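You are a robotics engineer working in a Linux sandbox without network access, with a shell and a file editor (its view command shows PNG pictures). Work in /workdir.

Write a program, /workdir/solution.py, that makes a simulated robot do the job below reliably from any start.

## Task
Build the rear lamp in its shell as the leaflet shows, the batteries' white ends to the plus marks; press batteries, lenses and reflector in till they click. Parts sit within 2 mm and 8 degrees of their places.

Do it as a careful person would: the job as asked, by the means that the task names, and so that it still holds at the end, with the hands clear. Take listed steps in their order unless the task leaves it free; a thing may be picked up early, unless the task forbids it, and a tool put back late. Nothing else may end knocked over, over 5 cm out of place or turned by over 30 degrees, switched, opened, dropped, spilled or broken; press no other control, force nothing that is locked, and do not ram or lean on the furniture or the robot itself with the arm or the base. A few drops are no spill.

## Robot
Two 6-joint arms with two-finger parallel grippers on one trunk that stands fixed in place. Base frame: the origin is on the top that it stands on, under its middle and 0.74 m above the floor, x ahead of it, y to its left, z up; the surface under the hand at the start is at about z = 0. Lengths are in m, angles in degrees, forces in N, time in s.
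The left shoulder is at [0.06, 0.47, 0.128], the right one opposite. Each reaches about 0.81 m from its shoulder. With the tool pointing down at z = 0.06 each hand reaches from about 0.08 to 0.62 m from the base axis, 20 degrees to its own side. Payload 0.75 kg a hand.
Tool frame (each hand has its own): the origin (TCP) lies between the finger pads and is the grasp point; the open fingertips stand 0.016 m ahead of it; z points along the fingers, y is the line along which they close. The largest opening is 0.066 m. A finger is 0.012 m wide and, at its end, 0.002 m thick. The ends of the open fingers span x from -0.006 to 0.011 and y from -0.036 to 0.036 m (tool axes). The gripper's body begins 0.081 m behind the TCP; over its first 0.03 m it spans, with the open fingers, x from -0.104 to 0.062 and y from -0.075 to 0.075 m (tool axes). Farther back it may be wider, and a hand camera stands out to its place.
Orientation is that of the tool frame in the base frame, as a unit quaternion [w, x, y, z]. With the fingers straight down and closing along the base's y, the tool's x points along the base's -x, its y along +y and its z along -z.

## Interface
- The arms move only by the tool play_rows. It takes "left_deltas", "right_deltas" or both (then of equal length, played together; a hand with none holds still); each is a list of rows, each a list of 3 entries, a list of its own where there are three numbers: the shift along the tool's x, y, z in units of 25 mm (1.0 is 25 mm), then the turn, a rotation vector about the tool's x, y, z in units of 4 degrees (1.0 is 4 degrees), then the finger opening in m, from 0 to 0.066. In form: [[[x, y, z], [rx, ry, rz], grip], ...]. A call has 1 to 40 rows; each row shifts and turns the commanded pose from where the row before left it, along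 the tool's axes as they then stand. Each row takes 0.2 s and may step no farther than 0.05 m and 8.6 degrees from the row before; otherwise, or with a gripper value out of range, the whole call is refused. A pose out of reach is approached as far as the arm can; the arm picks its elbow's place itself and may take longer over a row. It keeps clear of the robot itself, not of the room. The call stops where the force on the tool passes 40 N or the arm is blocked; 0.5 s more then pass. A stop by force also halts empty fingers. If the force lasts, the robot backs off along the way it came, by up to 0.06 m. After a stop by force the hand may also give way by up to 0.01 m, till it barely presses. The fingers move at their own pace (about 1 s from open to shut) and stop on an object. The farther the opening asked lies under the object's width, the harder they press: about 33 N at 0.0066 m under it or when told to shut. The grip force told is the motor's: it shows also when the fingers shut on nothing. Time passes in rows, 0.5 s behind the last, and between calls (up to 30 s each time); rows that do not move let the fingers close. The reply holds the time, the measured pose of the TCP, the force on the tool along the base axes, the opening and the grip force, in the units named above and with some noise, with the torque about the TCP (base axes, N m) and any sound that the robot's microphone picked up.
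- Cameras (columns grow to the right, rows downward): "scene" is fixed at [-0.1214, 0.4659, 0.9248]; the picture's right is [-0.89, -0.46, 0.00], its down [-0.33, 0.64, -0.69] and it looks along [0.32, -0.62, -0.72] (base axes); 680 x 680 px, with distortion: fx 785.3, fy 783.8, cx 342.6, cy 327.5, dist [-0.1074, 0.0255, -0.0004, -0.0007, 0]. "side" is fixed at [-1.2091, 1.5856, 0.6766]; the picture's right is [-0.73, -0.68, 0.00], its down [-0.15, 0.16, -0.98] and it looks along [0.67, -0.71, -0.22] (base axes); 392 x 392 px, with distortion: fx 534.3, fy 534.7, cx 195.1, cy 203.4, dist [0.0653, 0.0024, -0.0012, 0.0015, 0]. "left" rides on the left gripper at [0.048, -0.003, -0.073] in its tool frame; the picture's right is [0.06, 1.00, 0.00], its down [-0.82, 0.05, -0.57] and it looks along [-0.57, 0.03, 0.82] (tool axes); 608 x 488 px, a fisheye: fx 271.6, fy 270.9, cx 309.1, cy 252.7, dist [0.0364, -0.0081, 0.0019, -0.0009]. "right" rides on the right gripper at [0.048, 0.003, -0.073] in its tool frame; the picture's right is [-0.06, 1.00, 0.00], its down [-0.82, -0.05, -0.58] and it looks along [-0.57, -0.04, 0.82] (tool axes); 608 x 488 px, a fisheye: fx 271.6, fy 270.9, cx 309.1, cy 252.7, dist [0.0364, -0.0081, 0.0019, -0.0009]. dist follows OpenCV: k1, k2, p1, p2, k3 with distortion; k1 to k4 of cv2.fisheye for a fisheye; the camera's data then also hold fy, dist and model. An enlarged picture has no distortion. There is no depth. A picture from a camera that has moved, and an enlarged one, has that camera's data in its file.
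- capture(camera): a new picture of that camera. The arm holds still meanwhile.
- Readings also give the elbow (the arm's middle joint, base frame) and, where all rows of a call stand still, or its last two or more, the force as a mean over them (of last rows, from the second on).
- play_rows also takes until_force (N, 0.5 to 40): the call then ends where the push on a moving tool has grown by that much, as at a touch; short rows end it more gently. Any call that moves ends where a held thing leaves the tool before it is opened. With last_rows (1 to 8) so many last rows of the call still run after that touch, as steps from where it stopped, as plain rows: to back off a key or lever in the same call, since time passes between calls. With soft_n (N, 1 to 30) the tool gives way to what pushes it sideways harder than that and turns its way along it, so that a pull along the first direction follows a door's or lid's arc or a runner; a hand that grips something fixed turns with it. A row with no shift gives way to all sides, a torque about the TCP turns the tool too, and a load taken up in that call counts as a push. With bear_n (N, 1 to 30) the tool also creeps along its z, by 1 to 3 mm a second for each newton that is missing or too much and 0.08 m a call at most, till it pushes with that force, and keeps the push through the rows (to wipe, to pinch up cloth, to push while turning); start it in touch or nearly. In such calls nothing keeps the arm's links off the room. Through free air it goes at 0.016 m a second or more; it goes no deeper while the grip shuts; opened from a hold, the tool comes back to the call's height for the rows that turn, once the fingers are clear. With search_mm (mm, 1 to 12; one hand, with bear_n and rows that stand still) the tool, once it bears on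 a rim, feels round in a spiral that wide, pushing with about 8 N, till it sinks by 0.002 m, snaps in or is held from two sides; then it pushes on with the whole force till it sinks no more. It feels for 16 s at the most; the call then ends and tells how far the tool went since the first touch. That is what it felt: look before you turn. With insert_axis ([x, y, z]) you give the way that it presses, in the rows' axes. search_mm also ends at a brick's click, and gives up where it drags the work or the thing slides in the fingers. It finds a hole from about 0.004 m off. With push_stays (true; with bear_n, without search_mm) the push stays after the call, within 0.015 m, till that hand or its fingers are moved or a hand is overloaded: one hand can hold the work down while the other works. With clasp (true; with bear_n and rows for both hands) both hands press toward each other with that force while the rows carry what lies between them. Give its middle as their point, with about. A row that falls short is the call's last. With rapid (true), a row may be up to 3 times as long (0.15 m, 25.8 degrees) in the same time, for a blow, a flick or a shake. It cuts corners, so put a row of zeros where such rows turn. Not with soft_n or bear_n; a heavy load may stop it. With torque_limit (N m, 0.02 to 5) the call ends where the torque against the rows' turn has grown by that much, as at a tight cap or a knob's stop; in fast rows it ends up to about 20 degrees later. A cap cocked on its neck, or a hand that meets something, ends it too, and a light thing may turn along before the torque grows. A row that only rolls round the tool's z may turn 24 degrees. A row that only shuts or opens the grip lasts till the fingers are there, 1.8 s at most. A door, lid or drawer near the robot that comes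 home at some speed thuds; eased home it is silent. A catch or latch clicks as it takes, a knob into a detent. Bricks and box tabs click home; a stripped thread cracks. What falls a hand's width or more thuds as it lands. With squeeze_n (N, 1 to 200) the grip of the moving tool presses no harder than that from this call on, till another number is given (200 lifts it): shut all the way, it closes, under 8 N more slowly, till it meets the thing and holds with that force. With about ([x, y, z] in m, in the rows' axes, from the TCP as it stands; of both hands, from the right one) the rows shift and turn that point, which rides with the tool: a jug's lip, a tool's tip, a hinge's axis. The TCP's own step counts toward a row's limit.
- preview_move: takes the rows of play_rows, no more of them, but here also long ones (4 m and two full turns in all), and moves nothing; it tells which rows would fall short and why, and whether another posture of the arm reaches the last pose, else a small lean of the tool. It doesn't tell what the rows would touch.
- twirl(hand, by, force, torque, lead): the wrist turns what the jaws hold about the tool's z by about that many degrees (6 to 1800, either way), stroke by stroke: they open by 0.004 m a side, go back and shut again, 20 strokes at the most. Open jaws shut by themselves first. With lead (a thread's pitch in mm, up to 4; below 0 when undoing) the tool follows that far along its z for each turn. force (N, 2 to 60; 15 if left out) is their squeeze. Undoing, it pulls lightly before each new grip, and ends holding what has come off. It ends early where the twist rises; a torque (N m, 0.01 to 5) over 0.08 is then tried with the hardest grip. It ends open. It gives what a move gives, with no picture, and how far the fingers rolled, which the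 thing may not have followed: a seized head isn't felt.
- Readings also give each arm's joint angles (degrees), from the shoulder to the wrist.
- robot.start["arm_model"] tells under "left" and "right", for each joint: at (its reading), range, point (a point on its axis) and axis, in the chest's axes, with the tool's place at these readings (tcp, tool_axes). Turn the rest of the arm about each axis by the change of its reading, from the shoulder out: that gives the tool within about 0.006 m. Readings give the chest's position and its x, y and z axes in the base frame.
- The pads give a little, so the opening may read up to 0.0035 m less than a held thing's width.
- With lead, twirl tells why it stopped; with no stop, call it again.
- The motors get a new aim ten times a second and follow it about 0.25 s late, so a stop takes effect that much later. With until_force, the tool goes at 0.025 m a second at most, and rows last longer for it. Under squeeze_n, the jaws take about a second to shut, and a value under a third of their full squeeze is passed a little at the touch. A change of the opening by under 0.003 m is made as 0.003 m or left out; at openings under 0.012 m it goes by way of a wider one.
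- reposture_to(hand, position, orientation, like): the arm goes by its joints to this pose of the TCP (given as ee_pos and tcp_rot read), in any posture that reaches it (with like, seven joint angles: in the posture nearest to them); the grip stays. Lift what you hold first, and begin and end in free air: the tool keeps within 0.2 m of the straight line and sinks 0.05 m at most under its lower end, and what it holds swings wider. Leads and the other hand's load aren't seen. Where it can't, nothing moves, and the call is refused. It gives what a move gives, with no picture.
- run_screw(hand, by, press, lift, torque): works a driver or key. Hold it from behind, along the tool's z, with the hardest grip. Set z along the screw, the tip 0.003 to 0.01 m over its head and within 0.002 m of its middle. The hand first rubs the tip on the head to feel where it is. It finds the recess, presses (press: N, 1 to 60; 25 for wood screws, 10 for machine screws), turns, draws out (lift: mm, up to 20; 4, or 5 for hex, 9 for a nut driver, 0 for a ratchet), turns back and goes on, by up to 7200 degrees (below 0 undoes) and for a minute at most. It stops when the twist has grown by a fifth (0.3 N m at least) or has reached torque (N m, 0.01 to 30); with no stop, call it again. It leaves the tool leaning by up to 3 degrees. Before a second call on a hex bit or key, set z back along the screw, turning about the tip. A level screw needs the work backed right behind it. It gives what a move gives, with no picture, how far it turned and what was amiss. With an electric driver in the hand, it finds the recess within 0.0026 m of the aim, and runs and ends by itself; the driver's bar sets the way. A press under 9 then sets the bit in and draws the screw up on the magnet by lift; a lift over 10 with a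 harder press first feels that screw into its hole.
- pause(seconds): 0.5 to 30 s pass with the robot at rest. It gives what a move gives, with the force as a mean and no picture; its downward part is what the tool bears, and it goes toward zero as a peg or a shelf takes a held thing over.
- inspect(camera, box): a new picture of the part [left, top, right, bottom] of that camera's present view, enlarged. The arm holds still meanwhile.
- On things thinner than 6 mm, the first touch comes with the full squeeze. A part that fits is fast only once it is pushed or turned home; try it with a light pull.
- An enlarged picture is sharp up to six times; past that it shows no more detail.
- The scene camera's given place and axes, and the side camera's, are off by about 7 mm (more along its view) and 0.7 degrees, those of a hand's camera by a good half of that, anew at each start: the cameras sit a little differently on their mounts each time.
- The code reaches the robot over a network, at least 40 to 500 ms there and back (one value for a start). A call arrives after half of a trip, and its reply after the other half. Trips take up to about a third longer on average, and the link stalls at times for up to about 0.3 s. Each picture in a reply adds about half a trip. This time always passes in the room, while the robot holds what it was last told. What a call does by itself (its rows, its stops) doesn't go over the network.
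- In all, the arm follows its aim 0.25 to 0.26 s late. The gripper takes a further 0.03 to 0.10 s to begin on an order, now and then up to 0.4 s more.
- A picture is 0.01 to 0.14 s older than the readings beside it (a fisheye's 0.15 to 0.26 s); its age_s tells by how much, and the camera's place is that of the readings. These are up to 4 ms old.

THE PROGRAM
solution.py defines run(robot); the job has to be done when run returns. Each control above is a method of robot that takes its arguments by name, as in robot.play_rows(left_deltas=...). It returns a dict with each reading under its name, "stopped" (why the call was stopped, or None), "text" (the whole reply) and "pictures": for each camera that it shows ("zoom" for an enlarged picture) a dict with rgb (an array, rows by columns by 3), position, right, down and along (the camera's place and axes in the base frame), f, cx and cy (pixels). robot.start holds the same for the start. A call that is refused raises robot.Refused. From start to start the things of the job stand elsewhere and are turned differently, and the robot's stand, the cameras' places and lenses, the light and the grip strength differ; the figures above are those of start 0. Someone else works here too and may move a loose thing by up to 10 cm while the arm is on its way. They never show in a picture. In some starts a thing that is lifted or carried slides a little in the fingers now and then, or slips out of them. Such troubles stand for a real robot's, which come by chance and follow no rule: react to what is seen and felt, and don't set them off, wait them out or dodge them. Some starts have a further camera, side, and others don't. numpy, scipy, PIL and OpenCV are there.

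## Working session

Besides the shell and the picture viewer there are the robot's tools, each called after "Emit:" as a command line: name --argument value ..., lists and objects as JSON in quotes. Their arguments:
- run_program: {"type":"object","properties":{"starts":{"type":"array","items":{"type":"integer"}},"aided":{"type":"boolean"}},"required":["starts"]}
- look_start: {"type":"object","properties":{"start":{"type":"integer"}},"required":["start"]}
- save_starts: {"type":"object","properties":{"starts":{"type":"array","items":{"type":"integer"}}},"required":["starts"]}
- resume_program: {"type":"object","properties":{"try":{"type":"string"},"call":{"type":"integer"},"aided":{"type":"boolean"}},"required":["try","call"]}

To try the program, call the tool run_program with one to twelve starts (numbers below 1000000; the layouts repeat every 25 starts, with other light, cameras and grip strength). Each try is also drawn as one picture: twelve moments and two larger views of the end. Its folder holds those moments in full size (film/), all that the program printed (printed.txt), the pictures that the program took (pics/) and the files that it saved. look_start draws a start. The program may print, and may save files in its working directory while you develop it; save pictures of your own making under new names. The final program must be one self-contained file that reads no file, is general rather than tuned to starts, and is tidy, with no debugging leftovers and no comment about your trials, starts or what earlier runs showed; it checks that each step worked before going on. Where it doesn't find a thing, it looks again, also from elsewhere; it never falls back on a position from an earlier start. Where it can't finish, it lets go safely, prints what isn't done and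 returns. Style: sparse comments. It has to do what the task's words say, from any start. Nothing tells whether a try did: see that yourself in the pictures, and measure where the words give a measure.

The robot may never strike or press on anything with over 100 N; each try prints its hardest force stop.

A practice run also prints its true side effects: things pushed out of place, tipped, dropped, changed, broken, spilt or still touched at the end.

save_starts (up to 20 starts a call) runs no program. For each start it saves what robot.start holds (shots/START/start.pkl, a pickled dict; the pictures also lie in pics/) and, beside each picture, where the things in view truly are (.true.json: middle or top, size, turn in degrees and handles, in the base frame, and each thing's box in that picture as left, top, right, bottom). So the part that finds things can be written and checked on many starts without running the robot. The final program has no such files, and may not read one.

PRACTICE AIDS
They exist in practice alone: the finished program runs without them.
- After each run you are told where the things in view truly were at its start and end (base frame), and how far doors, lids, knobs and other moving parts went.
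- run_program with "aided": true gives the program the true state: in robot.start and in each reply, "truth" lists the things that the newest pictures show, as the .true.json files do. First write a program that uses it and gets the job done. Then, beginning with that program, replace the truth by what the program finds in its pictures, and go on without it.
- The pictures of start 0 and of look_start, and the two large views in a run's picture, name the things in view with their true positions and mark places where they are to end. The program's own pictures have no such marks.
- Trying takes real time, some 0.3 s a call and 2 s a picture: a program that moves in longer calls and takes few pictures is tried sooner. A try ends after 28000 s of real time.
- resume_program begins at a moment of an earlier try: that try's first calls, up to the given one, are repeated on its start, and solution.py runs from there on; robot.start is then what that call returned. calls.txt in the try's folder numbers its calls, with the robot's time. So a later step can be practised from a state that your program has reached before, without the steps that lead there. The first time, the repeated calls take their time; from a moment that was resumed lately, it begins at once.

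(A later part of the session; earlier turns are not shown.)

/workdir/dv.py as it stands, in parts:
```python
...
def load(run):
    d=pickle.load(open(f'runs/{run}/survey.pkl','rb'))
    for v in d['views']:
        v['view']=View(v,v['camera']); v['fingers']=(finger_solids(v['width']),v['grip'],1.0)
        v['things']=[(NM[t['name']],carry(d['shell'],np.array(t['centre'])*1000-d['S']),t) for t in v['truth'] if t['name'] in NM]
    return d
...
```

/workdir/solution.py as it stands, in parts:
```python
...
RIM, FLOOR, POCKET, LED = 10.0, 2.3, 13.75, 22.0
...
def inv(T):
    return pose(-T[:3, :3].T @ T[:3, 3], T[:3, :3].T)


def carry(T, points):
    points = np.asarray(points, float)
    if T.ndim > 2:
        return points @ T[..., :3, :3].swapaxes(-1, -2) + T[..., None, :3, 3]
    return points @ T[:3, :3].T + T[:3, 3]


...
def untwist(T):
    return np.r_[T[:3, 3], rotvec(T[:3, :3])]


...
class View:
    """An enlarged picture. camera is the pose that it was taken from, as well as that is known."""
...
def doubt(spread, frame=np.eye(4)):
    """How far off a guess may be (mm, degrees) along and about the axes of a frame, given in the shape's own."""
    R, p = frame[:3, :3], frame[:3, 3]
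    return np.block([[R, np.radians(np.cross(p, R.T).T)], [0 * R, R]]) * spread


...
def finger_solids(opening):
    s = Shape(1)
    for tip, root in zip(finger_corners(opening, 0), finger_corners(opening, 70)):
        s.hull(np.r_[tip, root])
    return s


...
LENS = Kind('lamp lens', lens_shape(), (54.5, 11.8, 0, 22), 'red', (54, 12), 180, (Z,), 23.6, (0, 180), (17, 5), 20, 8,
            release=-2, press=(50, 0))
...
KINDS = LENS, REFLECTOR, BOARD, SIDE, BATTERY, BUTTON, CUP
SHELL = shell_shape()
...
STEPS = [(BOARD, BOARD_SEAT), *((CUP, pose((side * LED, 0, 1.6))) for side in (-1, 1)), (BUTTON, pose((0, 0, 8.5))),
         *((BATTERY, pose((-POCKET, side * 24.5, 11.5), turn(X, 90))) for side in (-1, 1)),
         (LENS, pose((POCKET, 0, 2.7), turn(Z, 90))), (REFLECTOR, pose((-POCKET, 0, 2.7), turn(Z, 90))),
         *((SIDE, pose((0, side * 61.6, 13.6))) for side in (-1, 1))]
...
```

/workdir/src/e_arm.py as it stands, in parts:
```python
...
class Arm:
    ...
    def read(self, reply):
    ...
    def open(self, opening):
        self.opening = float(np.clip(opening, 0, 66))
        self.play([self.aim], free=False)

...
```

View /workdir/v/a.png

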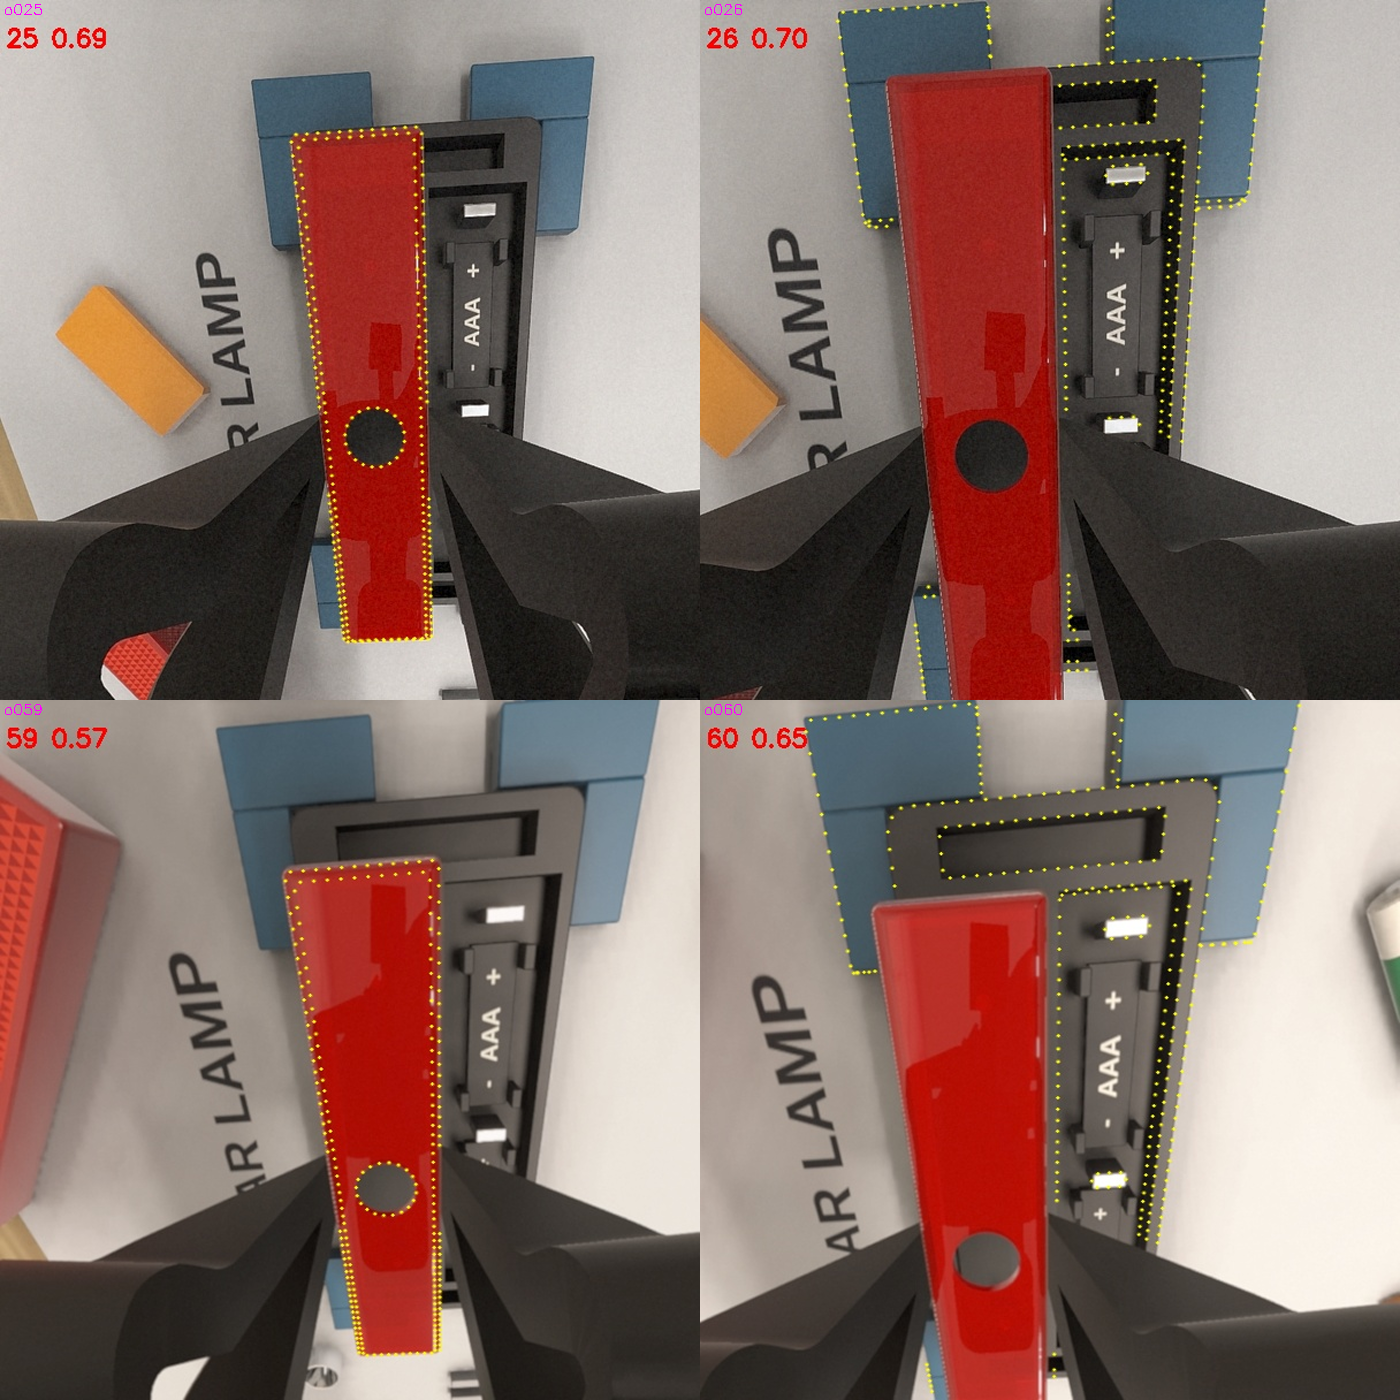

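```bash
cd /workdir && cat > u38.py <<'E'
import pickle,numpy as np,sys
np.set_printoptions(precision=2,suppress=True,linewidth=220)
for r in sys.argv[1:]:
  L,V=pickle.load(open(r+'/cap.pkl','rb'))
  for name in ('lamp lens','reflector'):
    v=[l for l in L if l[0]=='vis' and l[1]==name]
    if not v: continue
    d=np.array([l[2]-l[3] for l in v]); print(r,name,'yaw',round(v[0][4]),'believed-true',np.nanmean(d,0),np.nanstd(d,0))
    print('  shell dev mean',np.mean([l[5] for l in v],0),'sd',np.std([l[5] for l in v],0))
    out=[]
    for l in L:
        if l[0]=='cap' and l[1]==name:
            t=l[3]; k=np.argmin(abs(t[:,2]-8.2)); out.append((t[k,0],t[k,1],t[k,5],t[-1,2],t[-1,8],t[-1,0],t[-1,1]))
    print('  '+'\n  '.join(' | '.join('x%5.1f y%5.1f w%5.1f -> h%4.1f F%2.0f (%4.1f %4.1f)'%o for o in sorted(out)[i:i+3]) for i in range(0,len(out),3)))
E
python3 u38.py runs/026_start2 runs/026_start7
```

```text
runs/026_start2 lamp lens yaw 90 believed-true [0.12 0.04 7.75] [0.33 0.31 0.43]
  shell dev mean [ 0.13  0.31 -0.3  -0.1   0.17 -0.08] sd [0.23 0.28 0.21 0.14 0.59 0.11]
  x -2.5 y -0.1 w  0.3 -> h 7.4 F 9 (-2.2  0.3) | x -2.3 y -0.2 w -0.0 -> h 8.5 F 8 (-2.3 -0.2) | x -0.6 y  0.7 w  0.3 -> h 4.9 F 3 (-0.6  0.3)
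  x -0.4 y -0.4 w -0.1 -> h 3.2 F 3 (-0.2  0.3) | x -0.4 y -0.3 w  0.2 -> h 2.2 F 3 (-1.0  0.0) | x -0.4 y -1.7 w  0.1 -> h 5.4 F 8 ( 0.0 -1.2)
  x -0.2 y -1.2 w  0.1 -> h 3.1 F 3 (-0.0 -0.3) | x -0.2 y  2.3 w  0.1 -> h 7.7 F 8 ( 0.1  2.3) | x -0.0 y -1.2 w  0.2 -> h 3.2 F 2 ( 0.0 -0.9)
  x  0.1 y  0.6 w -0.0 -> h 1.2 F 4 ( 0.2  0.2) | x  0.3 y -1.2 w  0.0 -> h 1.4 F 4 ( 0.3 -0.7) | x  0.4 y -0.0 w  0.1 -> h 2.2 F 4 (-0.2  0.0)
  x  0.6 y  1.2 w  0.1 -> h 7.9 F 7 ( 0.6  1.2) | x  0.6 y  2.0 w -0.0 -> h 8.2 F 8 ( 0.6  2.0) | x  0.6 y  1.4 w  0.1 -> h 7.6 F 9 ( 0.8  1.8)
  x  0.7 y  1.2 w  0.2 -> h 7.1 F12 ( 1.0  1.2) | x  1.1 y  1.0 w  0.2 -> h 6.9 F10 ( 1.7  0.9) | x  1.4 y -0.4 w -0.1 -> h 7.5 F 9 ( 1.9 -0.2)
  x  1.6 y -0.2 w  0.0 -> h 7.0 F10 ( 2.0 -0.0) | x  2.3 y  0.0 w  0.1 -> h 7.7 F11 ( 2.3  0.0)
runs/026_start7 lamp lens yaw 90 believed-true [-0.17  0.67  6.13] [0.64 0.45 0.81]
  shell dev mean [ 0.11  0.08 -0.    0.    0.19 -0.15] sd [0.23 0.29 0.25 0.07 0.72 0.11]
  x -1.9 y  0.7 w  0.0 -> h 6.6 F 9 (-1.3  0.7) | x -1.6 y -0.3 w  0.1 -> h 2.8 F 2 (-0.3  0.2) | x -1.5 y -0.1 w -0.1 -> h 4.1 F 2 (-0.8 -0.1)
  x -1.3 y -0.6 w -0.3 -> h 7.3 F 8 (-0.9 -0.8) | x -0.8 y  0.1 w -0.0 -> h 3.5 F 3 ( 0.4  0.4) | x -0.8 y  0.7 w  0.2 -> h 2.5 F 2 (-0.6  0.5)
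  x -0.6 y -2.6 w -0.2 -> h 3.5 F 3 (-0.1 -1.9) | x -0.5 y -1.6 w -0.1 -> h 2.9 F 8 ( 0.4 -0.3) | x -0.5 y -0.2 w  0.0 -> h 4.2 F 2 (-0.0  0.1)
  x -0.5 y -0.3 w -0.0 -> h 2.9 F 4 (-0.3 -0.7) | x -0.3 y -1.8 w -0.1 -> h 3.7 F 3 ( 0.0  0.4) | x  0.0 y  1.5 w  0.3 -> h 3.1 F 4 (-0.1  1.3)
  x  0.1 y  0.8 w  0.2 -> h 2.0 F 2 (-0.1  0.7) | x  0.2 y -0.8 w -0.1 -> h 3.6 F 3 ( 0.6 -0.7) | x  0.3 y -2.2 w -0.4 -> h 3.4 F 4 ( 0.1 -2.1)
  x  0.3 y -0.3 w  0.0 -> h 3.7 F 3 ( 0.3  1.2) | x  1.5 y -0.4 w -0.1 -> h 9.0 F 8 ( 1.5 -0.4) | x  1.6 y  0.9 w  0.1 -> h 3.5 F 4 ( 0.7  1.6)
  x  1.6 y  1.0 w -0.4 -> h 6.7 F 8 ( 2.9  1.8) | x  2.7 y  0.3 w  0.2 -> h 7.1 F 7 ( 3.0  0.5)
runs/026_start7 reflector yaw 90 believed-true [-0.89 -0.97  7.93] [0.97 0.6  0.34]
  shell dev mean [ 0.48  0.48 -0.24 -0.61  0.89 -0.49] sd [0.33 0.15 0.22 0.31 0.83 0.22]
  x -1.4 y  0.0 w -0.3 -> h 7.6 F11 (-1.0  0.2) | x -1.1 y -0.4 w -0.2 -> h 7.4 F11 (-0.8  0.1) | x -0.9 y  0.4 w  0.2 -> h 3.8 F 4 (-0.8 -0.3)
  x -0.9 y  0.6 w  0.1 -> h 4.9 F 3 (-0.8  0.0) | x -0.8 y -0.0 w  0.3 -> h 3.0 F 6 (-0.2 -0.3) | x -0.8 y  1.8 w -0.0 -> h 8.4 F 9 (-0.8  1.8)
  x -0.5 y -0.9 w  0.3 -> h 4.3 F 9 (-0.8 -0.7) | x -0.4 y -0.0 w  0.1 -> h 2.4 F 3 ( 0.2  0.0) | x -0.4 y  1.0 w  0.2 -> h 4.2 F 3 (-0.3  0.7)
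  x -0.1 y  1.3 w  0.4 -> h 8.3 F 9 (-0.1  1.3) | x -0.1 y -0.9 w  0.2 -> h 2.8 F 5 ( 0.2 -0.2) | x -0.1 y -0.6 w -0.1 -> h 2.6 F 3 (-0.4 -0.4)
  x  0.5 y -1.0 w  0.1 -> h 2.0 F 6 ( 0.9  0.0) | x  0.5 y -0.2 w  0.1 -> h 3.0 F 5 ( 0.5 -0.2) | x  0.6 y -1.1 w  0.0 -> h 8.3 F11 ( 0.6 -1.1)
  x  1.7 y -0.6 w  0.1 -> h 8.8 F13 ( 1.7 -0.6) | x  1.8 y -0.5 w  0.1 -> h 8.3 F12 ( 1.8 -0.5) | x  1.9 y -0.8 w -0.4 -> h 9.3 F 8 ( 1.9 -0.8)
  x  2.2 y  0.8 w  0.0 -> h 8.1 F11 ( 2.2  0.8) | x  2.8 y  0.8 w  0.4 -> h 8.3 F10 ( 2.8  0.8)
```

```bash
cd /workdir && cat > u39.py <<'E'
import pickle,numpy as np,sys,copy
from solution import *
import solution
fit=solution._fit
np.set_printoptions(precision=2,suppress=True,linewidth=220)
only=copy.deepcopy(SHELL)
only.parts=[p for p in only.parts if not (abs(p[:,0]).max()>29.2 or abs(p[:,1]).max()>68.2)]
print(sum(map(len,only.parts)),sum(map(len,SHELL.parts)))
K={k.name:k for k in KINDS}
for r in sys.argv[1:]:
  L,V=pickle.load(open(r+'/cap.pkl','rb'))
  for name in ('lamp lens','reflector'):
    R={}
    for v in V:
        if v['kind']!=name: continue
        view=View(v,v['camera']); kind=K[name]
        cov=[(kind.shape,v['grip']@v['held'],1.0),(finger_solids(v['width']),v['grip'],1.0)]
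        if name=='reflector': cov.append((LENS.shape,v['base']@STEPS[6][1],0.3))
        th={t['name']:1000*np.array(t['centre']) for t in v['truth']}
        if name not in th or 'lamp shell' not in th: continue
        true=th[name]-th['lamp shell']
        def rec(tag,T,s):
            seat=carry(T,(POCKET*(1 if name=='lamp lens' else -1),0,8))
            bel=carry(v['grip']@v['held'],11*Z)-seat+(POCKET*(1 if name=='lamp lens' else -1),0,0)
            R.setdefault(tag,[]).append(np.r_[bel-true,s,untwist(inv(v['base'])@T)])
        rec('free',v['shell'],0)
        for t in (0.15,0.04):
            T,s=fit(SHELL,view,v['base'],doubt((2.5,2.5,2.5,t,t,1)),cov,3000); rec(f'tilt{t}',T,s)
        T2,s=fit(only,view,T,doubt((0.6,0.6,0.01,0.01,0.01,0.4)),cov,500); rec('only',T2,s)
    for tag,a in R.items(): a=np.array(a); print(r[-6:],name[:6],tag.ljust(9),a.mean(0),' sd',a.std(0))
E
python3 u39.py runs/026_start2 runs/026_start7
```

```text
894 1214
start2 lamp l free      [ 0.31 -0.01 -0.25  0.    0.13  0.31 -0.3  -0.1   0.17 -0.08]  sd [0.31 0.33 0.42 0.   0.23 0.28 0.21 0.14 0.59 0.11]
start2 lamp l tilt0.15  [ 0.32  0.02 -0.34  0.66  0.14  0.3  -0.25 -0.03  0.03 -0.1 ]  sd [0.34 0.34 0.34 0.04 0.23 0.3  0.21 0.04 0.09 0.1 ]
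start2 lamp l tilt0.04  [ 0.32  0.03 -0.36  0.66  0.15  0.3  -0.23 -0.    0.   -0.1 ]  sd [0.35 0.34 0.33 0.04 0.24 0.3  0.21 0.   0.01 0.1 ]
start2 lamp l only      [ 0.29 -0.04 -0.36  0.74  0.17  0.35 -0.23 -0.    0.   -0.03]  sd [0.32 0.32 0.33 0.04 0.28 0.33 0.21 0.   0.01 0.05]
start7 lamp l free      [-0.09  0.68 -1.87  0.    0.11  0.08 -0.    0.    0.19 -0.15]  sd [0.37 0.46 0.81 0.   0.23 0.29 0.25 0.07 0.72 0.11]
start7 lamp l tilt0.15  [-0.07  0.68 -1.91  0.65  0.11  0.07  0.   -0.    0.02 -0.16]  sd [0.32 0.46 0.79 0.04 0.24 0.29 0.25 0.03 0.07 0.12]
start7 lamp l tilt0.04  [-0.06  0.68 -1.92  0.65  0.11  0.08  0.   -0.    0.   -0.16]  sd [0.31 0.46 0.79 0.04 0.23 0.29 0.26 0.   0.01 0.12]
start7 lamp l only      [-0.08  0.66 -1.92  0.68  0.13  0.08  0.   -0.    0.   -0.13]  sd [0.32 0.47 0.79 0.04 0.25 0.29 0.26 0.   0.01 0.1 ]
start7 reflec free      [-0.49 -0.68 -0.07  0.    0.48  0.48 -0.24 -0.61  0.89 -0.49]  sd [0.65 0.49 0.34 0.   0.33 0.15 0.22 0.31 0.83 0.22]
start7 reflec tilt0.15  [-0.23 -0.6  -0.02  0.52  0.35  0.49 -0.08 -0.09  0.02 -0.39]  sd [0.5  0.46 0.26 0.05 0.25 0.15 0.11 0.03 0.05 0.17]
start7 reflec tilt0.04  [-0.25 -0.59 -0.05  0.51  0.36  0.49 -0.05 -0.01  0.   -0.4 ]  sd [0.5  0.46 0.26 0.05 0.25 0.15 0.11 0.   0.   0.18]
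start7 reflec only      [-0.35 -0.59 -0.05  0.75  0.47  0.55 -0.05 -0.01  0.   -0.16]  sd [0.61 0.46 0.26 0.04 0.39 0.15 0.11 0.   0.   0.14]
```

```bash
cd /workdir && grep -h REPLY runs/0[12]*/log.txt | sed 's/^....//' | sed 's/[0-9]\+/N/g' | cut -c1-110 | sort | uniq -c | sort -rn | head -20; grep -l "left the tool\|thud" runs/*/log.txt; python3 - <<'E'
import glob,re
for f in sorted(glob.glob('/workdir/runs/019*/log.txt')+glob.glob('/workdir/runs/021*/log.txt')+glob.glob('/workdir/runs/018*/log.txt')):
    L=open(f).read().split('\n'); out=[]; state=0
    for l in L:
        t=l[4:]
        if t.startswith('  width'): state=1; last=None
        if t.startswith('    low'): state=0
        if t.startswith('  held') and state and l[:3]!=last:
            last=l[:3]; v=[float(x) for x in re.findall(r'-?\d+\.?\d*',t)]
            if max(map(abs,v[1:4]))>1.5 or max(map(abs,v[4:7]))>3: out.append(f'{l[:3]}#{state}:{v[1]:.1f},{v[3]:.1f},{v[5]:.0f}°')
            state+=1
    print(f.split('/')[3],out)
E
```

```text
    429    REPLY ['stops so far: N'] None
     76    REPLY ['heard: snap'] None
      6    REPLY ['stops so far: N', "stopped in row N (right hand): the arm was blocked (arm near the robot's body); 
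      6    REPLY ['heard: snap', 'stops so far: N'] None
      5    REPLY ["right hand out of reach, approached as far as the arm can: row N (row N: the arm would meet the rob
      4    REPLY ['stopped in row N (right hand): the force on the tool passed its limit at N N (the readings are from
      3    REPLY ['stopped in row N (right hand): the held thing left the tool; the commanded pose is now the measured
      2    REPLY ['stops so far: N, the hardest at N N'] None
      2    REPLY ['stops so far: N, the hardest at N N', 'stopped in row N (right hand): the force on the tool passed 
      2    REPLY ['heard: pop'] None
runs/012_start2/log.txt
runs/013_start2/log.txt
runs/026_start2/log.txt
018_start0 []
018_start12 []
018_start13 []
018_start14 []
018_start3 []
018_start5 []
018_start8 []
018_start9 []
019_start0 ['105#1:-0.6,1.6,-1°']
019_start1 []
019_start3 []
019_start5 ['103#1:-0.3,1.8,-1°']
021_start0 []
021_start2 [' 81#2:-0.6,2.7,-1°']
021_start4 []
021_start5 [' 98#1:0.1,1.7,-1°']
021_start6 []
021_start7 []
021_start8 []
021_start9 [' 21#1:-1.5,-2.1,1°', ' 84#2:-0.1,1.7,-1°', ' 91#1:-0.1,1.5,-1°', '126#2:0.3,2.0,2°', '128#3:-2.2,-0.8,-6°', '144#2:1.7,1.9,5°']
```

```bash
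cd /workdir && grep -B6 -A3 "left the tool" runs/012_start2/log.txt runs/013_start2/log.txt | cut -c1-190 | cut -d/ -f2- | sed 's/log.txt//' | head -40; python3 - <<'E'
import pickle,numpy as np
P=pickle.load(open('/workdir/allp.pkl','rb')); print(type(P), str(P)[:300])
E
```

```text
012_start2/- 16     low 3.38 6.22 [ 0.88  0.65  0.2   0.04 -0.  ] [-0.5, -0.7, 4.5]
012_start2/- 16     low 1.39 6.34 [ 0.54  0.49  0.28 -0.03 -0.03] [-0.3, -0.1, 3.6]
012_start2/- 16     low -0.87 6.09 [ 0.13 -0.6   0.01 -0.34 -0.06] [1.5, 1.0, 2.9]
012_start2/- 17   shell 0.67 [-0.01 -0.52 -0.48 -0.02  0.41 -0.13]
012_start2/- 18   held 0.74 [ 0.03  0.   -0.04  0.15  0.05  0.05]
012_start2/- 18   end [-0.   -0.28 -0.28  0.33 -1.11 -0.01]
012_start2/: 18    REPLY ['stopped in row 5 (right hand): the held thing left the tool; the commanded pose is now the measured one'] stopped in row 5 (right hand): the held thing
012_start2/: 18 TROUBLE the arm stopped: stopped in row 5 (right hand): the held thing left the tool; the commanded pose is now the measured one
012_start2/- 18 circuit board [0.343, -0.211, 0.018] -90.00 0 [0.012, 0.025]
012_start2/- 18 mirror cup [0.443, -0.344, 0.009] -110.00 0 [0.004, 0.014]
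012_start2/- 18 mirror cup [0.283, -0.39, 0.009] 85.00 0 [0.004, 0.014]
--
013_start2/- 16     low 3.11 4.99 [-0.74 -0.19 -0.13  0.17 -0.16] [-3.5, -2.8, 1.2]
013_start2/- 16     low 0.73 5.35 [-0.7  -0.63 -0.31  0.35 -0.17] [-2.4, -1.6, 2.0]
013_start2/- 16     low 0.01 6.10 [0.3  0.52 0.18 0.19 0.45] [0.7, 0.4, 3.0]
013_start2/- 17   shell 0.71 [ 0.28 -0.08 -0.14  0.06  0.48  0.33]
013_start2/- 18   held 0.77 [ 0.01  0.01  0.01  0.11 -0.02 -0.19]
013_start2/- 18   end [ 0.05  0.27 -0.09  0.08 -0.26  0.33]
013_start2/: 18    REPLY ['stopped in row 7 (right hand): the held thing left the tool; the commanded pose is now the measured one'] stopped in row 7 (right hand): the held thing
013_start2/- 19   shell 0.73 [ 0.14 -0.55  0.41  0.01 -0.34 -0.08]
013_start2/- 19   fitted 0.73 [-0.33  0.39 -0.59 -0.1  -0.96  0.05] [13.42  0.39  7.41]
013_start2/- 20 find mirror cup [np.float64(0.71)] [-0.96 -2.24 -0.96 -0.26  0.17  0.01]
<class 'list'> [(0, 'circuit board', np.float64(253.0), np.float64(-12.0), np.float64(13.0)), (0, 'mirror cup', np.float64(438.0), np.float64(-322.0), np.float64(9.0)), (0, 'mirror cup', np.float64(179.0), np.float64(-326.0), np.float64(5.0)), (0, 'lamp button', np.float64(76.0), np.float64(-182.0), np.float64(6.0
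```

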